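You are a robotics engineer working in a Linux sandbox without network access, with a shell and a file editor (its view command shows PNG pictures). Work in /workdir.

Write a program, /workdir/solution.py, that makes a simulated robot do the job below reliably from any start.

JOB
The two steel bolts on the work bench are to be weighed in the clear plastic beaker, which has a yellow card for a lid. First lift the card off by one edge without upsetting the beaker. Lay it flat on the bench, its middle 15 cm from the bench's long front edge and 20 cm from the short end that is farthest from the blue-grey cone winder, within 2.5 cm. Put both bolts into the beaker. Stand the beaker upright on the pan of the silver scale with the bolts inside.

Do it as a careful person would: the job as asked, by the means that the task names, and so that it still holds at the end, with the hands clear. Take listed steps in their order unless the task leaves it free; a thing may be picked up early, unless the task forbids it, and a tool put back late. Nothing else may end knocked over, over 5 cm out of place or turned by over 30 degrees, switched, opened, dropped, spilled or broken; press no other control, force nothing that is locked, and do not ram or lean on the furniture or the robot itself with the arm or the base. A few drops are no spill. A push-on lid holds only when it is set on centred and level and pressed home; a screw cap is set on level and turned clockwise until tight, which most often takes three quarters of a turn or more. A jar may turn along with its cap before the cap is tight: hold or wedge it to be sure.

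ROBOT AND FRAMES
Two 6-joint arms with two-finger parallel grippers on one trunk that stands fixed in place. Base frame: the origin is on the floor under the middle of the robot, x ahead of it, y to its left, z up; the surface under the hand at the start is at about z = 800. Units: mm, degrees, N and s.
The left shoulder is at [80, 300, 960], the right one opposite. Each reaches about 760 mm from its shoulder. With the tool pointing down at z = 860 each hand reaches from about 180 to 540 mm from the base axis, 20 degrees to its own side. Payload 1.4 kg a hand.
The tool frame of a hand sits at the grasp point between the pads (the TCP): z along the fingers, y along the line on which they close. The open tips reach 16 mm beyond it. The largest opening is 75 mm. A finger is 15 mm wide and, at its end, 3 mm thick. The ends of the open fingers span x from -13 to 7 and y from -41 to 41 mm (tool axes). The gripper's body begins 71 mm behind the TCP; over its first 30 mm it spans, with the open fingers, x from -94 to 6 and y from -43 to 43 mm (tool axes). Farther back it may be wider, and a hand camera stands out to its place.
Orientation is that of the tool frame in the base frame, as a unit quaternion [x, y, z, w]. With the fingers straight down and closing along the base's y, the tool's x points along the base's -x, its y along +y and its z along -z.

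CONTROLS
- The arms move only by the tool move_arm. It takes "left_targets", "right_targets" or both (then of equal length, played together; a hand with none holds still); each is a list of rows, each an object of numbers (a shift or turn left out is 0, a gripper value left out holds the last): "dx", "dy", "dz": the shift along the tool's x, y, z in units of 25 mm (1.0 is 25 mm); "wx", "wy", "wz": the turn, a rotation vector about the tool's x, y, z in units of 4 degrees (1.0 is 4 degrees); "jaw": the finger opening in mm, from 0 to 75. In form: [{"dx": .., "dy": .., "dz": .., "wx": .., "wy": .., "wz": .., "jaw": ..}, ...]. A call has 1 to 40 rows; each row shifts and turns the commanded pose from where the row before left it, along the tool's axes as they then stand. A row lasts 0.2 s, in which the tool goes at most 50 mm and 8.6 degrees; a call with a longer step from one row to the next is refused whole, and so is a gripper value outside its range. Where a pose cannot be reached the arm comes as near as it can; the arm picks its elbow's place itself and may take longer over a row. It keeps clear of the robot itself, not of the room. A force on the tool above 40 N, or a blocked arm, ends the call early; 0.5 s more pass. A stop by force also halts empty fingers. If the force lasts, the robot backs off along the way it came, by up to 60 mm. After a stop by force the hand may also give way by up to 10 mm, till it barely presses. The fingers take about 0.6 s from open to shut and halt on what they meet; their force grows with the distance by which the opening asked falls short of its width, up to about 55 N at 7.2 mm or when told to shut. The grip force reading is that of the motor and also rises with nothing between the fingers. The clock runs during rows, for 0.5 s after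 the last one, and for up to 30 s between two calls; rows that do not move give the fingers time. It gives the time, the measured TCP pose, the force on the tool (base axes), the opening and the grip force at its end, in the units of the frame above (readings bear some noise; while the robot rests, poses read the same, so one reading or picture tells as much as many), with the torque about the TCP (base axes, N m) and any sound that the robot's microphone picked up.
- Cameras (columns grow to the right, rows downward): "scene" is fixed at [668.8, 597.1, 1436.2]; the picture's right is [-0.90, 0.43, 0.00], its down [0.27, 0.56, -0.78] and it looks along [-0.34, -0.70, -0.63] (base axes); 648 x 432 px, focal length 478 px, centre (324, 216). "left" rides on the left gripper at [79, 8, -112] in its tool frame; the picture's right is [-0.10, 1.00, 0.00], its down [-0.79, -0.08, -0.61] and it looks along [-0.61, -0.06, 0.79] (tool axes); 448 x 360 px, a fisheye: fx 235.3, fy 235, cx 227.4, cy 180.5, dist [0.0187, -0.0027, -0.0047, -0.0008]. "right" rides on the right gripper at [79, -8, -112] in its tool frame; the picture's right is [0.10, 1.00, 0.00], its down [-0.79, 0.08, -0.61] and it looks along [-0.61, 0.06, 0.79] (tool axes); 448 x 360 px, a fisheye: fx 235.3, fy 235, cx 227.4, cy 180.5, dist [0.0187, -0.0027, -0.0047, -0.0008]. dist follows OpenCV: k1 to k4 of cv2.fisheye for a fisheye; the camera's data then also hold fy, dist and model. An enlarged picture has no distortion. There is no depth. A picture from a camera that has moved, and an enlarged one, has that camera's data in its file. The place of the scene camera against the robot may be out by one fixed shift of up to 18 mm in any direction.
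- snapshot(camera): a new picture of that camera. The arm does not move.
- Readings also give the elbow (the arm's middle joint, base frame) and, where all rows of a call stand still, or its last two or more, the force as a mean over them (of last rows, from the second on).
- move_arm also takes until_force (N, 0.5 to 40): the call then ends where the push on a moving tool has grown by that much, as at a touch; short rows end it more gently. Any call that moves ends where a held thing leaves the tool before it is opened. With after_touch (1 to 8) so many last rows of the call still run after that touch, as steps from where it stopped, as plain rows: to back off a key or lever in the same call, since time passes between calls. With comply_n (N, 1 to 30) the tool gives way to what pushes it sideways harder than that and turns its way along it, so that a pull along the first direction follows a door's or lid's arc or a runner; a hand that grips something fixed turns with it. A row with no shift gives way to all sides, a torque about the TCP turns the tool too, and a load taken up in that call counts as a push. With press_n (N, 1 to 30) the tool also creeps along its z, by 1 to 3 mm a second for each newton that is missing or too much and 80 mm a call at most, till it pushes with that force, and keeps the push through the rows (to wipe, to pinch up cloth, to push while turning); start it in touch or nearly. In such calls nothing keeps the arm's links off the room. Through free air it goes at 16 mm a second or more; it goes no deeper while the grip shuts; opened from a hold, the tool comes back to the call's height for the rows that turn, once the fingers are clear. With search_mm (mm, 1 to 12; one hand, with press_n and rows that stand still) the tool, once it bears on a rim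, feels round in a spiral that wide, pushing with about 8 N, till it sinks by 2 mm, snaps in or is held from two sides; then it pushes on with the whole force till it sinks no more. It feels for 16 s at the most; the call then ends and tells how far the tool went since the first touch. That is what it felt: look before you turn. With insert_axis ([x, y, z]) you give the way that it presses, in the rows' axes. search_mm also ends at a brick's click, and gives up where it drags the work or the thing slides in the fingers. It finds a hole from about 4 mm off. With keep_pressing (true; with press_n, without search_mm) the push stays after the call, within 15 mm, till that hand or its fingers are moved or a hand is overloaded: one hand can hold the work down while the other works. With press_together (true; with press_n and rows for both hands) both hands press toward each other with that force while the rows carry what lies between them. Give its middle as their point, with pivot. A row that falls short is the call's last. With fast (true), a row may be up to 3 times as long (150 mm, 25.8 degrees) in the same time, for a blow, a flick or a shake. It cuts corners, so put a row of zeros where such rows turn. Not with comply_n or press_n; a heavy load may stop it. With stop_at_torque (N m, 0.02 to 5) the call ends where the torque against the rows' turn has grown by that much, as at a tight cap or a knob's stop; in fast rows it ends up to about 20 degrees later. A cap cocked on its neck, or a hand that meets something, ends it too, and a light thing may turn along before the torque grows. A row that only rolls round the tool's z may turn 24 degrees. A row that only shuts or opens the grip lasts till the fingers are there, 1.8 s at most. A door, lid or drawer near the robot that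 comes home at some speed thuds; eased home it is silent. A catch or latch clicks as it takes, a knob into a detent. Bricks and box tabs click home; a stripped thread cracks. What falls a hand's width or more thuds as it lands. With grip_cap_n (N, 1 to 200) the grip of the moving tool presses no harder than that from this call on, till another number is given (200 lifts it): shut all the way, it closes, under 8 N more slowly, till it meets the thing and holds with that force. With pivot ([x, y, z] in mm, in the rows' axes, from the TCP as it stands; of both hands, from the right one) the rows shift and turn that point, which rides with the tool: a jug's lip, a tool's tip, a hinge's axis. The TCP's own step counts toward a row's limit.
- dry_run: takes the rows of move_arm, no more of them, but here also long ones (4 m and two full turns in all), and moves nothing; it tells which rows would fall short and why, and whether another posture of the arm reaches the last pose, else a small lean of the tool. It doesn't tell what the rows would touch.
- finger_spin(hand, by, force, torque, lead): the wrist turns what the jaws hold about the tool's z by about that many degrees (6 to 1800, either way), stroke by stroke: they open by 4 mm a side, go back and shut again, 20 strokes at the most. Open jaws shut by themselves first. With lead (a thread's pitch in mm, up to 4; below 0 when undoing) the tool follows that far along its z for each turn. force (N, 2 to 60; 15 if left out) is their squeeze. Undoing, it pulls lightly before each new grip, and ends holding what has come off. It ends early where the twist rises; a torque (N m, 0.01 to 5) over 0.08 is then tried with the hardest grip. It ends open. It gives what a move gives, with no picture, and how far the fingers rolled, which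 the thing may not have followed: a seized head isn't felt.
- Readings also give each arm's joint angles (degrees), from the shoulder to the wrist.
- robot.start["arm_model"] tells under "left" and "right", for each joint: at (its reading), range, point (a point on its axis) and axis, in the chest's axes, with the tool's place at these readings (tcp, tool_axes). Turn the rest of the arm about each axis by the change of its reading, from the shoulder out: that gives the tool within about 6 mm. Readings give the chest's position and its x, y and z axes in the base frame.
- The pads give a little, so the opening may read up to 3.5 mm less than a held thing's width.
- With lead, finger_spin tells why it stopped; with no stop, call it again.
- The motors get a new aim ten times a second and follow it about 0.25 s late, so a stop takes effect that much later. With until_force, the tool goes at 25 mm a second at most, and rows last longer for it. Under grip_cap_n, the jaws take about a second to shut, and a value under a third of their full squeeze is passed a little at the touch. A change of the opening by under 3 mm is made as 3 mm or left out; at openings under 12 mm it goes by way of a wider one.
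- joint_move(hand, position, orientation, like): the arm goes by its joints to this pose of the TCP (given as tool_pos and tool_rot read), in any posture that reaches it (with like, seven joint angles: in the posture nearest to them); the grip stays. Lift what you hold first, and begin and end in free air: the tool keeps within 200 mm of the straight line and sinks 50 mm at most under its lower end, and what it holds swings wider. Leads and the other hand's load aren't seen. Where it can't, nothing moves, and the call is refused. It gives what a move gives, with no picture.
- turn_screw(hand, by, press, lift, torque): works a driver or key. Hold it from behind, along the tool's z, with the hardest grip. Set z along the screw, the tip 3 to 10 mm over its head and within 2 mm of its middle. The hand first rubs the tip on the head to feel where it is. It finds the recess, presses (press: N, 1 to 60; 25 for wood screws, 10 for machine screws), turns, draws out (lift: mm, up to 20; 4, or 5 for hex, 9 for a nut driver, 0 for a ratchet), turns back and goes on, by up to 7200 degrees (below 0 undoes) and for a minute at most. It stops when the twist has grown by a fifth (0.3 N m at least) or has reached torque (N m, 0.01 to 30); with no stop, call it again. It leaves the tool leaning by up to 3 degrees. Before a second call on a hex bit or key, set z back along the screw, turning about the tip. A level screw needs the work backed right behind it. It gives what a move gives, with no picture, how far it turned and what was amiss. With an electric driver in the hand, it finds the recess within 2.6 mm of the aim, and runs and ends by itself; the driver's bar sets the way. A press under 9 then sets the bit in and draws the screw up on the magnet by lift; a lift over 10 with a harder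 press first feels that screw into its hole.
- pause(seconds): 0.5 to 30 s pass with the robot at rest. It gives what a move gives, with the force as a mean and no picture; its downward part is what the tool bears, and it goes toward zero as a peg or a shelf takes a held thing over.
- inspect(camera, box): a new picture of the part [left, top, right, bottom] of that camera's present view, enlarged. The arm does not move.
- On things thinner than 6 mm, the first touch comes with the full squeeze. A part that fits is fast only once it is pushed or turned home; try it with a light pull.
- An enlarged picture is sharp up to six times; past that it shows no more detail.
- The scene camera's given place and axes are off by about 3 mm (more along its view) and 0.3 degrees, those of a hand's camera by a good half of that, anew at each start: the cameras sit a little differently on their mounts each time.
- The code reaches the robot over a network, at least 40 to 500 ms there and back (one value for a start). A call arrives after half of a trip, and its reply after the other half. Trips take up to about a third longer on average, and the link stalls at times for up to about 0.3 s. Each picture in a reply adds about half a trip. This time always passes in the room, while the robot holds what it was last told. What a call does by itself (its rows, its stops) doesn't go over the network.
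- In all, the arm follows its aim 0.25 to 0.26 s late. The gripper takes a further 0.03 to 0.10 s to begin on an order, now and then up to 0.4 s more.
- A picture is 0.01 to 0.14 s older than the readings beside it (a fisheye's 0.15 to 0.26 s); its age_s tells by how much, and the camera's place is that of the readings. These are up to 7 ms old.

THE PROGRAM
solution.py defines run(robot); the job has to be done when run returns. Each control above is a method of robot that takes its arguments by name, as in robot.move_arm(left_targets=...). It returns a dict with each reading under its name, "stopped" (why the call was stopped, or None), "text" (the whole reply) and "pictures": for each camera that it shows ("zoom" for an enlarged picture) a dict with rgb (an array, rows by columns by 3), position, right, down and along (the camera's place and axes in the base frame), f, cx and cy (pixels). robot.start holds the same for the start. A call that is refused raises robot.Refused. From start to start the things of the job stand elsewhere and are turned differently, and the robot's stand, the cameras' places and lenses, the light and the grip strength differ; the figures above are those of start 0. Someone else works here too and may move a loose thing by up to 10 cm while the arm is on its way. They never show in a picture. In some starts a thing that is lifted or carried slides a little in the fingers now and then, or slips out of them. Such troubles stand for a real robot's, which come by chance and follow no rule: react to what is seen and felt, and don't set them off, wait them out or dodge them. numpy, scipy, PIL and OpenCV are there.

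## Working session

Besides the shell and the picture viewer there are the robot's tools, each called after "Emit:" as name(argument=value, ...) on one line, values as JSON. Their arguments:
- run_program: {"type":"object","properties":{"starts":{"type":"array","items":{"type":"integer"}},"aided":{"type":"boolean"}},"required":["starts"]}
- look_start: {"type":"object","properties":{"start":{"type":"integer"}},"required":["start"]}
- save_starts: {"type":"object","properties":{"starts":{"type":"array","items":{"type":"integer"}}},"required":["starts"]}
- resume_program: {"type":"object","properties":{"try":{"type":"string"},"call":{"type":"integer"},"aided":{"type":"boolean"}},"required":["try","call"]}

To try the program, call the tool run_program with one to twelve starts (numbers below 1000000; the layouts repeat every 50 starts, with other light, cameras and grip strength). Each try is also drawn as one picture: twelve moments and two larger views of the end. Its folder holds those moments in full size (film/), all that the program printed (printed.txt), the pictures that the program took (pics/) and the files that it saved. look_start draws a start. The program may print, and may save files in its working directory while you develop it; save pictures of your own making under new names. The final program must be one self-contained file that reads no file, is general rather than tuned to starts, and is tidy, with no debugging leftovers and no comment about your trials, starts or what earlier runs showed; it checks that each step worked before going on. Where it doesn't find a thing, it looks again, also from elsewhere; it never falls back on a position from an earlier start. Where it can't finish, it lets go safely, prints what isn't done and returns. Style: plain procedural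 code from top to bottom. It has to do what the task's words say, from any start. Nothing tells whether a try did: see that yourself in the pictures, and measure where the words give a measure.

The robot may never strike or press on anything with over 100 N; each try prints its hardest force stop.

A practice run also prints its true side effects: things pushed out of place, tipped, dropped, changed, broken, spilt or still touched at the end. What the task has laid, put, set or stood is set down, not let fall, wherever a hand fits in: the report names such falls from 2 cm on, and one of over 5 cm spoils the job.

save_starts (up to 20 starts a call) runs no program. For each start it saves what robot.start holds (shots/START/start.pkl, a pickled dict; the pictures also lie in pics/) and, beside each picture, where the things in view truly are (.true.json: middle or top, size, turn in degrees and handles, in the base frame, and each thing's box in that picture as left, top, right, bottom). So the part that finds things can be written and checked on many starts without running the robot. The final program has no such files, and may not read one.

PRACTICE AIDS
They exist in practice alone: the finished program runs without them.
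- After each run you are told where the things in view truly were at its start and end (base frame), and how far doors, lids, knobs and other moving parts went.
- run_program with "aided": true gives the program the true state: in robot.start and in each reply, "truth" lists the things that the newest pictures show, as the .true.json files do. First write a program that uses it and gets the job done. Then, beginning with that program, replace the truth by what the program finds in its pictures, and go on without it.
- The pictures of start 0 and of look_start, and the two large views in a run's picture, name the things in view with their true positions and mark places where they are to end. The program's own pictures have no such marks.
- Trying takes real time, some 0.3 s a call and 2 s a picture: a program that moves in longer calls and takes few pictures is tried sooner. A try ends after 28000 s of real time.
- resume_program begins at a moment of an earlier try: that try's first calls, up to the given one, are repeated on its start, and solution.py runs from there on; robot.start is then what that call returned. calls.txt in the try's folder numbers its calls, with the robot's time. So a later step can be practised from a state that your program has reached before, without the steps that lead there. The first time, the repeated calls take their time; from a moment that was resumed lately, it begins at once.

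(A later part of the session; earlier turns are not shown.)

Emit:
run_program(starts=[23,24,25,26,27,28,29,30,31,32,33,34])

```text
start 23: the program ran to its end; ended at 331 s after 224 calls; force stops 0; side effects: none; picture: runs/020_start23/film.png
truly, at the start (base frame, mm): batch record card middle [662.0, -8.0, 886.0], turned -174.0 degrees; work bench top top [570.0, 400.0, 800.0], turned -90.0 degrees; steel bolt middle [418.0, -21.0, 813.0], turned 175.0 degrees; measuring beaker middle [662.0, -8.0, 843.0], turned -174.0 degrees; steel bolt middle [377.0, 190.0, 813.0], turned 126.0 degrees; bench scale pan top [558.0, 250.0, 818.0], turned -90.0 degrees; bench scale tare button middle [454.0, 195.0, 819.0], slid to -0.0 (shut 0.0, open 2.0); bench scale middle [540.0, 250.0, 809.0], turned -90.0 degrees; quilt swatch middle [710.0, 260.0, 808.0]; thickness gauge needle middle [726.0, 447.0, 935.0], turned to 298.8 degrees (shut -5.0, open 305.0); gauge plunger middle [760.0, 450.0, 983.0], slid to 49.8 (shut 0.0, open 50.0)
truly, at the end (base frame, mm): batch record card middle [486.0, -154.0, 801.0], turned -176.0 degrees; work bench top top [570.0, 400.0, 800.0], turned -90.0 degrees; steel bolt middle [545.0, 259.0, 829.0], turned -47.0 degrees; measuring beaker middle [555.0, 254.0, 861.0], turned -123.0 degrees; steel bolt middle [562.0, 249.0, 835.0], turned 137.0 degrees; bench scale pan top [558.0, 250.0, 818.0], turned -90.0 degrees; bench scale tare button middle [454.0, 195.0, 819.0], slid to -0.0 (shut 0.0, open 2.0); bench scale middle [540.0, 250.0, 809.0], turned -90.0 degrees
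truly, parts that move: bench scale tare button slides from 0 (shut) to 2 (open) mm: -0 at the start, -0 to -0 on the way, -0 at the end; thickness gauge needle turns from -5 (shut) to 305 (open) degrees: 298.8 at the start, 298.8 to 298.8 on the way, 298.8 at the end; gauge plunger slides from 0 (shut) to 50 (open) mm: 49.8 at the start, 49.8 to 49.8 on the way, 49.8 at the end; printer lid turns from 0 (shut) to 105 (open) degrees: -0 at the start, -0 to -0 on the way, -0 at the end; print button slides from 0 (shut) to 5 (open) mm: -0 at the start, -0 to -0 on the way, -0 at the end

start 24: the program ran to its end; ended at 278 s after 227 calls; force stops 0; side effects: none; picture: runs/020_start24/film.png
truly, at the start (base frame, mm): batch record card middle [588.0, -45.0, 886.0], turned 64.0 degrees; work bench top top [520.0, 350.0, 800.0], turned -90.0 degrees; steel bolt middle [367.0, 44.0, 813.0], turned -154.0 degrees; measuring beaker middle [588.0, -45.0, 843.0], turned 64.0 degrees; steel bolt middle [351.0, 152.0, 813.0], turned 6.0 degrees; bench scale pan top [508.0, 200.0, 818.0], turned -90.0 degrees; bench scale middle [490.0, 200.0, 809.0], turned -90.0 degrees; bench scale tare button middle [404.0, 145.0, 819.0], slid to -0.0 (shut 0.0, open 2.0); quilt swatch middle [660.0, 210.0, 808.0]; thickness gauge needle middle [676.0, 397.0, 935.0], turned to 298.8 degrees (shut -5.0, open 305.0); gauge plunger middle [710.0, 400.0, 983.0], slid to 49.8 (shut 0.0, open 50.0); nearly empty cone middle [660.0, 590.0, 884.0], turned 50.0 degrees
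truly, at the end (base frame, mm): batch record card middle [444.0, -199.0, 801.0], turned 44.0 degrees; work bench top top [520.0, 350.0, 800.0], turned -90.0 degrees; steel bolt middle [507.0, 199.0, 835.0], turned -137.0 degrees; measuring beaker middle [506.0, 197.0, 861.0], turned 100.0 degrees; steel bolt middle [507.0, 198.0, 862.0], turned -9.0 degrees; bench scale pan top [508.0, 200.0, 818.0], turned -90.0 degrees; bench scale tare button middle [404.0, 145.0, 819.0], slid to -0.0 (shut 0.0, open 2.0); bench scale middle [490.0, 200.0, 809.0], turned -90.0 degrees; quilt swatch middle [660.0, 210.0, 808.0]
truly, parts that move: bench scale tare button slides from 0 (shut) to 2 (open) mm: -0 at the start, -0 to -0 on the way, -0 at the end; thickness gauge needle turns from -5 (shut) to 305 (open) degrees: 298.8 at the start, 298.8 to 298.8 on the way, 298.8 at the end; gauge plunger slides from 0 (shut) to 50 (open) mm: 49.8 at the start, 49.8 to 49.8 on the way, 49.8 at the end; print button slides from 0 (shut) to 5 (open) mm: -0 at the start, -0 to -0 on the way, -0 at the end; printer lid turns from 0 (shut) to 105 (open) degrees: -0 at the start, -0 to -0 on the way, -0 at the end

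start 25: the program ran to its end; ended at 222 s after 177 calls; force stops 0; side effects: none; picture: runs/020_start25/film.png
truly, at the start (base frame, mm): batch record card middle [503.0, 11.0, 886.0], turned 56.0 degrees; work bench top top [470.0, 400.0, 800.0], turned -90.0 degrees; steel bolt middle [321.0, 23.0, 813.0], turned -13.0 degrees; measuring beaker middle [503.0, 11.0, 843.0], turned 56.0 degrees; steel bolt middle [466.0, 124.0, 813.0], turned 9.0 degrees; bench scale pan top [458.0, 250.0, 818.0], turned -90.0 degrees; bench scale middle [440.0, 250.0, 809.0], turned -90.0 degrees; bench scale tare button middle [354.0, 195.0, 819.0], slid to -0.0 (shut 0.0, open 2.0); quilt swatch middle [610.0, 260.0, 808.0]; thickness gauge needle middle [626.0, 447.0, 935.0], turned to 298.8 degrees (shut -5.0, open 305.0); gauge plunger middle [660.0, 450.0, 983.0], slid to 49.8 (shut 0.0, open 50.0); nearly empty cone middle [610.0, 640.0, 884.0], turned 50.0 degrees; sponge middle [760.0, 90.0, 816.0]; print button middle [823.0, 198.0, 897.0], slid to -0.0 (shut 0.0, open 5.0)
truly, at the end (base frame, mm): batch record card middle [390.0, -151.0, 801.0], turned 55.0 degrees; work bench top top [470.0, 400.0, 800.0], turned -90.0 degrees; steel bolt middle [463.0, 251.0, 835.0], turned 28.0 degrees; measuring beaker middle [457.0, 252.0, 861.0], turned 82.0 degrees; steel bolt middle [463.0, 251.0, 862.0], turned -1.0 degrees; bench scale pan top [458.0, 250.0, 818.0], turned -90.0 degrees; bench scale tare button middle [354.0, 195.0, 819.0], slid to -0.0 (shut 0.0, open 2.0); bench scale middle [440.0, 250.0, 809.0], turned -90.0 degrees; quilt swatch middle [610.0, 260.0, 808.0]; gauge plunger middle [660.0, 450.0, 983.0], slid to 49.8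 (shut 0.0, open 50.0)
truly, parts that move: bench scale tare button slides from 0 (shut) to 2 (open) mm: -0 at the start, -0 to -0 on the way, -0 at the end; thickness gauge needle turns from -5 (shut) to 305 (open) degrees: 298.8 at the start, 298.8 to 298.8 on the way, 298.8 at the end; gauge plunger slides from 0 (shut) to 50 (open) mm: 49.8 at the start, 49.8 to 49.8 on the way, 49.8 at the end; print button slides from 0 (shut) to 5 (open) mm: -0 at the start, -0 to -0 on the way, -0 at the end

start 26: the program ran to its end; ended at 423 s after 280 calls; force stops 0; side effects: none; picture: runs/020_start26/film.png
truly, at the start (base frame, mm): batch record card middle [425.0, -4.0, 886.0], turned 60.0 degrees; work bench top top [570.0, 300.0, 800.0], turned -90.0 degrees; steel bolt middle [415.0, -135.0, 813.0], turned -10.0 degrees; measuring beaker middle [425.0, -4.0, 843.0], turned 60.0 degrees; steel bolt middle [521.0, -122.0, 813.0], turned -163.0 degrees; bench scale pan top [558.0, 150.0, 818.0], turned -90.0 degrees; bench scale middle [540.0, 150.0, 809.0], turned -90.0 degrees; bench scale tare button middle [454.0, 95.0, 819.0], slid to -0.0 (shut 0.0, open 2.0); thickness gauge needle middle [726.0, 347.0, 935.0], turned to 298.8 degrees (shut -5.0, open 305.0); quilt swatch middle [710.0, 160.0, 808.0]; gauge plunger middle [760.0, 350.0, 983.0], slid to 49.8 (shut 0.0, open 50.0); nearly empty cone middle [710.0, 540.0, 884.0], turned 50.0 degrees; quilt swatch middle [470.0, 700.0, 811.0]
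truly, at the end (base frame, mm): batch record card middle [495.0, -243.0, 801.0], turned 25.0 degrees; work bench top top [570.0, 300.0, 800.0], turned -90.0 degrees; steel bolt middle [428.0, -2.0, 817.0], turned 2.0 degrees; measuring beaker middle [426.0, -3.0, 843.0], turned 59.0 degrees; steel bolt middle [429.0, -2.0, 844.0], turned -145.0 degrees; bench scale pan top [558.0, 150.0, 818.0], turned -90.0 degrees; quilt swatch middle [470.0, 700.0, 811.0]; bench scale tare button middle [454.0, 95.0, 819.0], slid to -0.0 (shut 0.0, open 2.0); bench scale middle [540.0, 150.0, 809.0], turned -90.0 degrees
truly, parts that move: bench scale tare button slides from 0 (shut) to 2 (open) mm: -0 at the start, -0 to -0 on the way, -0 at the end; thickness gauge needle turns from -5 (shut) to 305 (open) degrees: 298.8 at the start, 298.8 to 298.8 on the way, 298.8 at the end; gauge plunger slides from 0 (shut) to 50 (open) mm: 49.8 at the start, 49.8 to 49.8 on the way, 49.8 at the end
Looking again: the beaker is no longer where it was
Looking again: the beaker is no longer where it was
Looking again: the beaker is not in the fingers
Looking again: the beaker is not in the fingers
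Looking again: the beaker is not in the fingers
Looking again: the beaker is not in the fingers
Looking again: the beaker is not in the fingers
Not done: beaker on the scale

start 27: the program ran to its end; ended at 295 s after 225 calls; force stops 0; side effects: none; picture: runs/020_start27/film.png
truly, at the start (base frame, mm): batch record card middle [422.0, 49.0, 886.0], turned -52.0 degrees; work bench top top [520.0, 350.0, 800.0], turned -90.0 degrees; steel bolt middle [508.0, -92.0, 813.0], turned -127.0 degrees; measuring beaker middle [422.0, 49.0, 843.0], turned -52.0 degrees; steel bolt middle [384.0, -60.0, 813.0], turned 68.0 degrees; bench scale pan top [508.0, 200.0, 818.0], turned -90.0 degrees; bench scale middle [490.0, 200.0, 809.0], turned -90.0 degrees; bench scale tare button middle [404.0, 145.0, 819.0], slid to -0.0 (shut 0.0, open 2.0); quilt swatch middle [660.0, 210.0, 808.0]; thickness gauge needle middle [676.0, 397.0, 935.0], turned to 298.8 degrees (shut -5.0, open 305.0); gauge plunger middle [710.0, 400.0, 983.0], slid to 49.8 (shut 0.0, open 50.0); nearly empty cone middle [660.0, 590.0, 884.0], turned 50.0 degrees
truly, at the end (base frame, mm): batch record card middle [443.0, -197.0, 801.0], turned -106.0 degrees; work bench top top [520.0, 350.0, 800.0], turned -90.0 degrees; steel bolt middle [504.0, 206.0, 835.0], turned -93.0 degrees; measuring beaker middle [503.0, 197.0, 861.0], turned -37.0 degrees; steel bolt middle [518.0, 195.0, 835.0], turned 76.0 degrees; bench scale pan top [508.0, 200.0, 818.0], turned -90.0 degrees; bench scale tare button middle [404.0, 145.0, 819.0], slid to -0.0 (shut 0.0, open 2.0); bench scale middle [490.0, 200.0, 809.0], turned -90.0 degrees; quilt swatch middle [660.0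, 210.0, 808.0]
truly, parts that move: bench scale tare button slides from 0 (shut) to 2 (open) mm: -0 at the start, -0 to -0 on the way, -0 at the end; thickness gauge needle turns from -5 (shut) to 305 (open) degrees: 298.8 at the start, 298.8 to 298.8 on the way, 298.8 at the end; gauge plunger slides from 0 (shut) to 50 (open) mm: 49.8 at the start, 49.8 to 49.8 on the way, 49.8 at the end; printer lid turns from 0 (shut) to 105 (open) degrees: -0 at the start, -0 to -0 on the way, -0 at the end
Looking again: the beaker slid in the fingers

start 28: the program ran to its end; ended at 237 s after 181 calls; force stops 0; side effects: none; picture: runs/020_start28/film.png
truly, at the start (base frame, mm): batch record card middle [444.0, -52.0, 886.0], turned 11.0 degrees; work bench top top [520.0, 300.0, 800.0], turned -90.0 degrees; steel bolt middle [476.0, -126.0, 813.0], turned 179.0 degrees; measuring beaker middle [444.0, -52.0, 843.0], turned 11.0 degrees; steel bolt middle [364.0, -170.0, 813.0], turned -124.0 degrees; bench scale pan top [508.0, 150.0, 818.0], turned -90.0 degrees; bench scale middle [490.0, 150.0, 809.0], turned -90.0 degrees; bench scale tare button middle [404.0, 95.0, 819.0], slid to -0.0 (shut 0.0, open 2.0); thickness gauge needle middle [676.0, 347.0, 935.0], turned to 298.8 degrees (shut -5.0, open 305.0); quilt swatch middle [660.0, 160.0, 808.0]; gauge plunger middle [710.0, 350.0, 983.0], slid to 49.8 (shut 0.0, open 50.0); nearly empty cone middle [660.0, 540.0, 884.0], turned 50.0 degrees; quilt swatch middle [420.0, 700.0, 811.0]
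truly, at the end (base frame, mm): batch record card middle [441.0, -250.0, 801.0], turned 37.0 degrees; work bench top top [520.0, 300.0, 800.0], turned -90.0 degrees; steel bolt middle [539.0, 148.0, 829.0], turned 28.0 degrees; measuring beaker middle [526.0, 141.0, 861.0], turned 32.0 degrees; steel bolt middle [511.0, 139.0, 829.0], turned -12.0 degrees; bench scale pan top [508.0, 150.0, 818.0], turned -90.0 degrees; bench scale tare button middle [404.0, 95.0, 819.0], slid to -0.0 (shut 0.0, open 2.0); bench scale middle [490.0, 150.0, 809.0], turned -90.0 degrees; quilt swatch middle [420.0, 700.0, 811.0]; gauge plunger middle [710.0, 350.0, 983.0], slid to 49.8 (shut 0.0, open 50.0)
truly, parts that move: bench scale tare button slides from 0 (shut) to 2 (open) mm: -0 at the start, -0 to -0 on the way, -0 at the end; thickness gauge needle turns from -5 (shut) to 305 (open) degrees: 298.8 at the start, 298.8 to 298.8 on the way, 298.8 at the end; gauge plunger slides from 0 (shut) to 50 (open) mm: 49.8 at the start, 49.8 to 49.8 on the way, 49.8 at the end; print button slides from 0 (shut) to 5 (open) mm: -0 at the start, -0 to -0 on the way, -0 at the end; printer lid turns from 0 (shut) to 105 (open) degrees: -0 at the start, -0 to -0 on the way, -0 at the end

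start 29: the program ran to its end; ended at 292 s after 187 calls; force stops 0; side effects: none; picture: runs/020_start29/film.png
truly, at the start (base frame, mm): batch record card middle [496.0, 96.0, 886.0], turned -33.0 degrees; work bench top top [520.0, 400.0, 800.0], turned -90.0 degrees; steel bolt middle [418.0, 28.0, 813.0], turned -126.0 degrees; measuring beaker middle [496.0, 96.0, 843.0], turned -33.0 degrees; steel bolt middle [522.0, 5.0, 813.0], turned 126.0 degrees; bench scale pan top [508.0, 250.0, 818.0], turned -90.0 degrees; bench scale tare button middle [404.0, 195.0, 819.0], slid to -0.0 (shut 0.0, open 2.0); bench scale middle [490.0, 250.0, 809.0], turned -90.0 degrees; quilt swatch middle [660.0, 260.0, 808.0]; thickness gauge needle middle [676.0, 447.0, 935.0], turned to 298.8 degrees (shut -5.0, open 305.0); gauge plunger middle [710.0, 450.0, 983.0], slid to 49.8 (shut 0.0, open 50.0); nearly empty cone middle [660.0, 640.0, 884.0], turned 50.0 degrees
truly, at the end (base frame, mm): batch record card middle [442.0, -151.0, 801.0], turned -50.0 degrees; work bench top top [520.0, 400.0, 800.0], turned -90.0 degrees; steel bolt middle [518.0, 238.0, 835.0], turned -98.0 degrees; measuring beaker middle [508.0, 247.0, 861.0], turned -18.0 degrees; steel bolt middle [496.0, 253.0, 829.0], turned 12.0 degrees; bench scale pan top [508.0, 250.0, 818.0], turned -90.0 degrees; bench scale tare button middle [404.0, 195.0, 819.0], slid to -0.0 (shut 0.0, open 2.0); bench scale middle [490.0, 250.0, 809.0], turned -90.0 degrees; quilt swatch middle [660.0, 260.0, 808.0]
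truly, parts that move: bench scale tare button slides from 0 (shut) to 2 (open) mm: -0 at the start, -0 to -0 on the way, -0 at the end; thickness gauge needle turns from -5 (shut) to 305 (open) degrees: 298.8 at the start, 298.8 to 298.8 on the way, 298.8 at the end; gauge plunger slides from 0 (shut) to 50 (open) mm: 49.8 at the start, 49.8 to 49.8 on the way, 49.8 at the end; printer lid turns from 0 (shut) to 105 (open) degrees: -0 at the start, -0 to -0 on the way, -0 at the end; print button slides from 0 (shut) to 5 (open) mm: -0 at the start, -0 to -0 on the way, -0 at the end

start 30: the program ran to its end; ended at 307 s after 208 calls; force stops 0; side effects: none; picture: runs/020_start30/film.png
truly, at the start (base frame, mm): batch record card middle [590.0, -128.0, 886.0], turned 80.0 degrees; work bench top top [570.0, 300.0, 800.0], turned -90.0 degrees; steel bolt middle [369.0, -58.0, 813.0], turned -178.0 degrees; measuring beaker middle [590.0, -128.0, 843.0], turned 80.0 degrees; steel bolt middle [395.0, 52.0, 813.0], turned -136.0 degrees; bench scale pan top [558.0, 150.0, 818.0], turned -90.0 degrees; bench scale middle [540.0, 150.0, 809.0], turned -90.0 degrees; bench scale tare button middle [454.0, 95.0, 819.0], slid to -0.0 (shut 0.0, open 2.0); thickness gauge needle middle [726.0, 347.0, 935.0], turned to 298.8 degrees (shut -5.0, open 305.0); quilt swatch middle [710.0, 160.0, 808.0]; gauge plunger middle [760.0, 350.0, 983.0], slid to 49.8 (shut 0.0, open 50.0); nearly empty cone middle [710.0, 540.0, 884.0], turned 50.0 degrees; quilt swatch middle [470.0, 700.0, 811.0]
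truly, at the end (base frame, mm): batch record card middle [490.0, -250.0, 801.0], turned 50.0 degrees; work bench top top [570.0, 300.0, 800.0], turned -90.0 degrees; steel bolt middle [555.0, 165.0, 835.0], turned 130.0 degrees; measuring beaker middle [557.0, 148.0, 861.0], turned 106.0 degrees; steel bolt middle [573.0, 147.0, 829.0], turned -169.0 degrees; bench scale pan top [558.0, 150.0, 818.0], turned -90.0 degrees; bench scale tare button middle [454.0, 95.0, 819.0], slid to -0.0 (shut 0.0, open 2.0); bench scale middle [540.0, 150.0, 809.0], turned -90.0 degrees; quilt swatch middle [470.0, 700.0, 811.0]
truly, parts that move: bench scale tare button slides from 0 (shut) to 2 (open) mm: -0 at the start, -0 to -0 on the way, -0 at the end; thickness gauge needle turns from -5 (shut) to 305 (open) degrees: 298.8 at the start, 298.8 to 298.8 on the way, 298.8 at the end; gauge plunger slides from 0 (shut) to 50 (open) mm: 49.8 at the start, 49.8 to 49.8 on the way, 49.8 at the end; print button slides from 0 (shut) to 5 (open) mm: -0 at the start, -0 to -0 on the way, -0 at the end; printer lid turns from 0 (shut) to 105 (open) degrees: -0 at the start, -0 to -0 on the way, -0 at the end

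start 31: the program ran to its end; ended at 249 s after 210 calls; force stops 0; side effects: none; picture: runs/020_start31/film.png
truly, at the start (base frame, mm): batch record card middle [522.0, -14.0, 886.0], turned -57.0 degrees; work bench top top [470.0, 350.0, 800.0], turned -90.0 degrees; steel bolt middle [342.0, 34.0, 813.0], turned 53.0 degrees; measuring beaker middle [522.0, -14.0, 843.0], turned -57.0 degrees; steel bolt middle [296.0, 80.0, 813.0], turned -179.0 degrees; bench scale pan top [458.0, 200.0, 818.0], turned -90.0 degrees; bench scale middle [440.0, 200.0, 809.0], turned -90.0 degrees; bench scale tare button middle [354.0, 145.0, 819.0], slid to -0.0 (shut 0.0, open 2.0); quilt swatch middle [610.0, 210.0, 808.0]; thickness gauge needle middle [626.0, 397.0, 935.0], turned to 298.8 degrees (shut -5.0, open 305.0); gauge plunger middle [660.0, 400.0, 983.0], slid to 49.8 (shut 0.0, open 50.0); nearly empty cone middle [610.0, 590.0, 884.0], turned 50.0 degrees; sewing oil bottle middle [830.0, -185.0, 879.0], turned -90.0 degrees; sponge middle [760.0, 40.0, 816.0]
truly, at the end (base frame, mm): batch record card middle [387.0, -204.0, 801.0], turned -58.0 degrees; work bench top top [470.0, 350.0, 800.0], turned -90.0 degrees; steel bolt middle [446.0, 196.0, 829.0], turned 61.0 degrees; measuring beaker middle [459.0, 198.0, 861.0], turned -33.0 degrees; steel bolt middle [465.0, 202.0, 835.0], turned 178.0 degrees; bench scale pan top [458.0, 200.0, 818.0], turned -90.0 degrees; bench scale tare button middle [354.0, 145.0, 819.0], slid to -0.0 (shut 0.0, open 2.0); bench scale middle [440.0, 200.0, 809.0], turned -90.0 degrees; gauge plunger middle [660.0, 400.0, 983.0], slid to 49.8 (shut 0.0, open 50.0); quilt swatch middle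 [610.0, 210.0, 808.0]; nearly empty cone middle [610.0, 590.0, 884.0], turned 50.0 degrees
truly, parts that move: bench scale tare button slides from 0 (shut) to 2 (open) mm: -0 at the start, -0 to -0 on the way, -0 at the end; thickness gauge needle turns from -5 (shut) to 305 (open) degrees: 298.8 at the start, 298.8 to 298.8 on the way, 298.8 at the end; gauge plunger slides from 0 (shut) to 50 (open) mm: 49.8 at the start, 49.8 to 49.8 on the way, 49.8 at the end; print button slides from 0 (shut) to 5 (open) mm: -0 at the start, -0 to -0 on the way, -0 at the end; printer lid turns from 0 (shut) to 105 (open) degrees: -0 at the start, -0 to -0 on the way, -0 at the end

start 32: the program ran to its end; ended at 337 s after 200 calls; force stops 0; side effects: none; picture: runs/020_start32/film.png
truly, at the start (base frame, mm): batch record card middle [553.0, 95.0, 886.0], turned -130.0 degrees; work bench top top [470.0, 400.0, 800.0], turned -90.0 degrees; steel bolt middle [320.0, -52.0, 813.0], turned -108.0 degrees; measuring beaker middle [553.0, 95.0, 843.0], turned -130.0 degrees; steel bolt middle [439.0, 6.0, 813.0], turned 156.0 degrees; bench scale pan top [458.0, 250.0, 818.0], turned -90.0 degrees; bench scale middle [440.0, 250.0, 809.0], turned -90.0 degrees; bench scale tare button middle [354.0, 195.0, 819.0], slid to -0.0 (shut 0.0, open 2.0); quilt swatch middle [610.0, 260.0, 808.0]; thickness gauge needle middle [626.0, 447.0, 935.0], turned to 298.8 degrees (shut -5.0, open 305.0); gauge plunger middle [660.0, 450.0, 983.0], slid to 49.8 (shut 0.0, open 50.0); nearly empty cone middle [610.0, 640.0, 884.0], turned 50.0 degrees; sponge middle [760.0, 90.0, 816.0]; print button middle [823.0, 198.0, 897.0], slid to -0.0 (shut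 0.0, open 5.0)
truly, at the end (base frame, mm): batch record card middle [402.0, -153.0, 801.0], turned -126.0 degrees; work bench top top [470.0, 400.0, 800.0], turned -90.0 degrees; steel bolt middle [466.0, 246.0, 829.0], turned -91.0 degrees; measuring beaker middle [453.0, 250.0, 861.0], turned -116.0 degrees; steel bolt middle [441.0, 246.0, 835.0], turned -178.0 degrees; bench scale pan top [458.0, 250.0, 818.0], turned -90.0 degrees; bench scale tare button middle [354.0, 195.0, 819.0], slid to -0.0 (shut 0.0, open 2.0); bench scale middle [440.0, 250.0, 809.0], turned -90.0 degrees; quilt swatch middle [610.0, 260.0, 808.0]; gauge plunger middle [660.0, 450.0, 983.0], slid to 49.8 (shut 0.0, open 50.0)
truly, parts that move: bench scale tare button slides from 0 (shut) to 2 (open) mm: -0 at the start, -0 to -0 on the way, -0 at the end; thickness gauge needle turns from -5 (shut) to 305 (open) degrees: 298.8 at the start, 298.8 to 298.8 on the way, 298.8 at the end; gauge plunger slides from 0 (shut) to 50 (open) mm: 49.8 at the start, 49.8 to 49.8 on the way, 49.8 at the end; print button slides from 0 (shut) to 5 (open) mm: -0 at the start, -0 to -0 on the way, -0 at the end; printer lid turns from 0 (shut) to 105 (open) degrees: -0 at the start, -0 to -0 on the way, -0 at the end

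start 33: the program ran to its end; ended at 501 s after 371 calls; force stops 0; side effects: none; picture: runs/020_start33/film.png
truly, at the start (base frame, mm): batch record card middle [613.0, -43.0, 886.0], turned 2.0 degrees; work bench top top [520.0, 350.0, 800.0], turned -90.0 degrees; steel bolt middle [401.0, -64.0, 813.0], turned 175.0 degrees; measuring beaker middle [613.0, -43.0, 843.0], turned 2.0 degrees; steel bolt middle [528.0, 73.0, 813.0], turned -102.0 degrees; bench scale pan top [508.0, 200.0, 818.0], turned -90.0 degrees; bench scale middle [490.0, 200.0, 809.0], turned -90.0 degrees; bench scale tare button middle [404.0, 145.0, 819.0], slid to -0.0 (shut 0.0, open 2.0); quilt swatch middle [660.0, 210.0, 808.0]; thickness gauge needle middle [676.0, 397.0, 935.0], turned to 298.8 degrees (shut -5.0, open 305.0); gauge plunger middle [710.0, 400.0, 983.0], slid to 49.8 (shut 0.0, open 50.0); nearly empty cone middle [660.0, 590.0, 884.0], turned 50.0 degrees
truly, at the end (base frame, mm): batch record card middle [445.0, -202.0, 801.0], turned -4.0 degrees; work bench top top [520.0, 350.0, 800.0], turned -90.0 degrees; steel bolt middle [502.0, 211.0, 835.0], turned -178.0 degrees; measuring beaker middle [504.0, 197.0, 861.0], turned 41.0 degrees; steel bolt middle [518.0, 188.0, 829.0], turned 163.0 degrees; bench scale pan top [508.0, 200.0, 818.0], turned -90.0 degrees; bench scale tare button middle [404.0, 145.0, 819.0], slid to -0.0 (shut 0.0, open 2.0); bench scale middle [490.0, 200.0, 809.0], turned -90.0 degrees
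truly, parts that move: bench scale tare button slides from 0 (shut) to 2 (open) mm: -0 at the start, -0 to -0 on the way, -0 at the end; thickness gauge needle turns from -5 (shut) to 305 (open) degrees: 298.8 at the start, 298.8 to 298.8 on the way, 298.8 at the end; gauge plunger slides from 0 (shut) to 50 (open) mm: 49.8 at the start, 49.8 to 49.8 on the way, 49.8 at the end; print button slides from 0 (shut) to 5 (open) mm: -0 at the start, -0 to -0 on the way, -0 at the end; printer lid turns from 0 (shut) to 105 (open) degrees: -0 at the start, -0 to -0 on the way, -0 at the end
Looking again: a pose was out of reach
Looking again: the bolt is not in the fingers
Looking again: the bolt is not in the fingers
Looking again: the bolt is not in the fingers

start 34: the program ran to its end; ended at 261 s after 188 calls; force stops 0; side effects: none; picture: runs/020_start34/film.png
truly, at the start (base frame, mm): batch record card middle [529.0, 12.0, 886.0], turned 171.0 degrees; work bench top top [520.0, 350.0, 800.0], turned -90.0 degrees; steel bolt middle [391.0, -120.0, 813.0], turned 85.0 degrees; measuring beaker middle [529.0, 12.0, 843.0], turned 171.0 degrees; steel bolt middle [330.0, -10.0, 813.0], turned -32.0 degrees; bench scale pan top [508.0, 200.0, 818.0], turned -90.0 degrees; bench scale middle [490.0, 200.0, 809.0], turned -90.0 degrees; bench scale tare button middle [404.0, 145.0, 819.0], slid to -0.0 (shut 0.0, open 2.0); quilt swatch middle [660.0, 210.0, 808.0]; thickness gauge needle middle [676.0, 397.0, 935.0], turned to 298.8 degrees (shut -5.0, open 305.0); gauge plunger middle [710.0, 400.0, 983.0], slid to 49.8 (shut 0.0, open 50.0); nearly empty cone middle [660.0, 590.0, 884.0], turned 50.0 degrees
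truly, at the end (base frame, mm): batch record card middle [443.0, -204.0, 801.0], turned 177.0 degrees; work bench top top [520.0, 350.0, 800.0], turned -90.0 degrees; steel bolt middle [501.0, 191.0, 835.0], turned -161.0 degrees; measuring beaker middle [504.0, 198.0, 861.0], turned -171.0 degrees; steel bolt middle [519.0, 197.0, 838.0], turned -63.0 degrees; bench scale pan top [508.0, 200.0, 818.0], turned -90.0 degrees; bench scale tare button middle [404.0, 145.0, 819.0], slid to -0.0 (shut 0.0, open 2.0); bench scale middle [490.0, 200.0, 809.0], turned -90.0 degrees; quilt swatch middle [660.0, 210.0, 808.0]
truly, parts that move: bench scale tare button slides from 0 (shut) to 2 (open) mm: -0 at the start, -0 to -0 on the way, -0 at the end; thickness gauge needle turns from -5 (shut) to 305 (open) degrees: 298.8 at the start, 298.8 to 298.8 on the way, 298.8 at the end; gauge plunger slides from 0 (shut) to 50 (open) mm: 49.8 at the start, 49.8 to 49.8 on the way, 49.8 at the end; printer lid turns from 0 (shut) to 105 (open) degrees: -0 at the start, -0 to -0 on the way, -0 at the end; print button slides from 0 (shut) to 5 (open) mm: -0 at the start, -0 to -0 on the way, -0 at the end
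```

```bash
cd /workdir && cat runs/020_start26/notes.txt | cut -c1-200 | sed -n 1,200p | grep -v identify; echo; grep -v "identify\|find " runs/020_start33/notes.txt | cut -c1-200; echo; grep "slide\|PRINT" runs/020_start*/notes.txt | grep -v "start26\|start33"
```

```text
[6] find card scene 1.0 [426.4  -1.2 885.3  59.6]
[32] find card scene 1.0 [426.2  -1.2 885.3  59.6]
[32] calib 0.14 [228, 89] [424.4   2.1 887.3  60.6] [ 345.6 -442.2    0.9] [  0.2 -14.8   0.2  18.2  -1.   -0.9   1.5 -47.3  -1.7   9.9  -1.6  -9.1   0.1  -1.9   0. ] [ 0.1  0.2  0.3  4.8 -1.9 -4.4 -1
[34] find scale scene 0.51 [538.4 158.1 818. ] 0.0
[38] find card scene 1.0 [422.8   0.7 885.3  60.4]
[38] card off goal [-69.8 240.7  85.3]
[47] card in place scene 1.0 [0. 0. 0. 0.]
[52] hold card 1.5
[53] hold card 1.5
[54] hold card 1.5
[55] hold card 1.5
[58] hold card 1.5
[71] find card scene 1.0 [ 496.9 -236.9  800.    25.9]
[71] card off goal [4.3 3.  0. ]
[73] find beaker scene 0.67 [425.3   2.1 800. ]
[79] bolt plan right [ 416.  -128.7  800. ] None
[83] bolt shift [-3.6 -0.8  0. ] None
[86] hold bolt 7.0
[87] hold bolt 7.0
[89] hold bolt 7.0
[91] sight beaker 0.67 [-1.9 -1.5  1.1] [-0.8 -0.5  0. ]
[98] hold bolt 7.0
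[105] find beaker scene 0.66 [426.2   3.6 800. ]
[109] bolt plan right [ 522.5 -113.9  800. ] None
[113] bolt shift [-2.8 -1.1  0. ] None
[120] hold bolt 7.2
[121] hold bolt 7.2
[124] hold bolt 7.2
[126] sight beaker 0.64 [-1.3 -1.9  2.1] [ 0.1 -0.5  0. ]
[131] hold bolt 7.2
[142] find beaker scene 0.61 [426.2   3.4 800. ]
[144] find scale scene 0.56 [536.8 157.9 818. ] 0.62
[146] find beaker scene 0.61 [426.2   3.4 800. ]
[146] beaker off pan [-128.6 -154.7  -18. ]
[150] sight beaker 0.35 [ 7.3 -0.2  0.9] [3.2 3.2 0. ]
[150] PRINT Looking again: the beaker is no longer where it was
[153] find scale scene 0.56 [536.5 157.9 818. ] 0.62
[155] find beaker scene 0.59 [426.2   3.6 800. ]
[155] beaker off pan [-128.3 -154.5  -18. ]
[162] sight beaker 0.35 [ 9.9 -2.1 -0.6] [3.2 3.5 0. ]
[162] PRINT Looking again: the beaker is no longer where it was
[165] find scale scene 0.58 [536.5 157.9 818. ] 0.94
[167] find beaker scene 0.6 [426.2   3.4 800. ]
[167] beaker off pan [-128.3 -154.8  -18. ]
[171] sight beaker 0.38 [ 8.1 -0.9  0.6] [3.1 3.2 0. ]
[178] hold beaker 0.2
[178] PRINT Looking again: the beaker is not in the fingers
[187] find scale scene 0.57 [536.5 157.9 818. ] 0.94
[189] find beaker scene 0.6 [426.2   3.4 800. ]
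[189] beaker off pan [-128.3 -154.8  -18. ]
[195] sight beaker 0.37 [ 8.8 -3.9  1.1] [2.1 1.6 0. ]
[205] hold beaker 0.0
[205] PRINT Looking again: the beaker is not in the fingers
[212] find scale scene 0.56 [536.5 157.9 818. ] 0.94
[214] find beaker scene 0.59 [426.    3.2 800. ]
[214] beaker off pan [-128.5 -155.   -18. ]
[219] sight beaker 0.37 [ 7.1 -0.2  2.1] [3.3 3.  0. ]
[225] hold beaker 0.6
[225] PRINT Looking again: the beaker is not in the fingers
[234] find scale scene 0.57 [536.8 157.9 818. ] 0.62
[236] find beaker scene 0.59 [426.2   3.4 800. ]
[236] beaker off pan [-128.6 -154.7  -18. ]
[241] sight beaker 0.39 [11.1 -3.9 -1.9] [2.6 3.  0. ]
[246] hold beaker 0.0
[246] PRINT Looking again: the beaker is not in the fingers
[257] find scale scene 0.56 [536.5 157.9 818. ] 0.94
[259] find beaker scene 0.63 [426.2   3.4 800. ]
[259] beaker off pan [-128.3 -154.8  -18. ]
[263] sight beaker 0.36 [ 8.2 -1.7  1.3] [3.  2.7 0. ]
[271] hold beaker 0.2
[271] PRINT Looking again: the beaker is not in the fingers
[280] find card scene 1.0 [ 496.5 -236.9  800.    25.9]
[280] card off goal [3.9 3.  0. ]
[280] PRINT Not done: beaker on the scale
[280] cpu 21.79

[32] calib 0.08 [100, 91] [618.7 -44.1 885.5   2.6] [ 298.4 -404.4    0.5] [ 0.2 -0.1 -0.1  2.4 -0.8 -0.8  0.1  0.2 -0.5 -1.3 -1.   0.4 -0.1 -0.3  0. ] [-0.5  0.1 -0.   4.  -0.5  0.9 -0.2 -0.1 -0.6 -0
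[38] card off goal [171.8 158.6  85.3]
[47] card in place scene 1.0 [-0.2  0.2  0.   0.4]
[50] hold card 1.7
[51] hold card 1.7
[52] hold card 1.7
[53] hold card 1.7
[56] hold card 1.7
[71] card off goal [ 3.5 -2.8  0. ]
[85] sight beaker 0.62 [-2.8  0.9 -1.3] [-1.4  1.7  0. ]
[90] hold beaker 67.3
[92] hold beaker 67.3
[94] beaker slide 2.0 0.34 0.21
[95] hold beaker 67.3
[105] right hand out of reach, approached as far as the arm can: row 1 (row 1: the arm can't take that pose from this posture; short by 0.0 mm and 3.0 degre
[105] PRINT Looking again: a pose was out of reach
[123] bolt plan right [406.3 -66.8 800. ] None
[134] bolt shift [-3.   2.4  0. ] None
[143] hold bolt 0.7
[143] PRINT Looking again: the bolt is not in the fingers
[162] bolt plan right [422.6 -58.  800. ] None
[173] bolt shift [-2.6  2.4  0. ] None
[182] hold bolt 0.0
[182] PRINT Looking again: the bolt is not in the fingers
[201] bolt plan right [426.5 -60.8 800. ] None
[212] bolt shift [-3.   1.3  0. ] None
[221] hold bolt 0.0
[221] PRINT Looking again: the bolt is not in the fingers
[240] bolt plan right [431.  -63.6 800. ] None
[251] bolt shift [-5.2  2.6  0. ] None
[260] hold bolt 6.9
[261] hold bolt 6.9
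[269] hold bolt 6.9
[271] sight beaker 0.59 [-2.2  0.9  2.1] [-1.3  2.   0. ]
[279] hold bolt 6.9
[304] bolt plan left [533.3  71.9 800. ] None
[311] bolt shift [-0.4  1.3  0. ] None
[316] hold bolt 7.3
[317] hold bolt 7.3
[324] hold bolt 7.3
[326] sight beaker 0.66 [-2.6  4.5  1.1] [-0.7  2.9  0. ]
[328] hold bolt 7.3
[343] beaker off pan [ -97.6 -179.8  -18. ]
[349] sight beaker 0.56 [ 5.2 -2.1 -2.8] [0.9 1.6 0. ]
[352] hold beaker 67.0
[354] hold beaker 67.0
[356] beaker slide 1.0 0.29 0.25
[358] hold beaker 67.0
[367] beaker off pan [-2.8 -3.2  0. ]
[371] card off goal [ 3.7 -2.8  0. ]
[371] cpu 17.61

runs/020_start23/notes.txt:[90] beaker slide 1.0 0.25 0.09
runs/020_start23/notes.txt:[210] beaker slide 1.0 0.38 0.14
runs/020_start24/notes.txt:[93] beaker slide -1.0 0.32 0.17
runs/020_start24/notes.txt:[209] beaker slide 1.0 0.35 0.16
runs/020_start25/notes.txt:[162] beaker slide 2.0 0.35 0.2
runs/020_start27/notes.txt:[175] beaker slide 13.0 0.32 0.32
runs/020_start27/notes.txt:[175] PRINT Looking again: the beaker slid in the fingers
runs/020_start27/notes.txt:[208] beaker slide -1.0 0.3 0.12
runs/020_start28/notes.txt:[158] beaker slide -3.0 0.15 0.11
runs/020_start29/notes.txt:[173] beaker slide 0.0 0.31 0.19
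runs/020_start30/notes.txt:[180] beaker slide -2.0 0.27 0.12
runs/020_start31/notes.txt:[192] beaker slide -1.0 0.33 0.17
runs/020_start32/notes.txt:[166] beaker slide -1.0 0.32 0.13
runs/020_start34/notes.txt:[169] beaker slide -1.0 0.34 0.16
```

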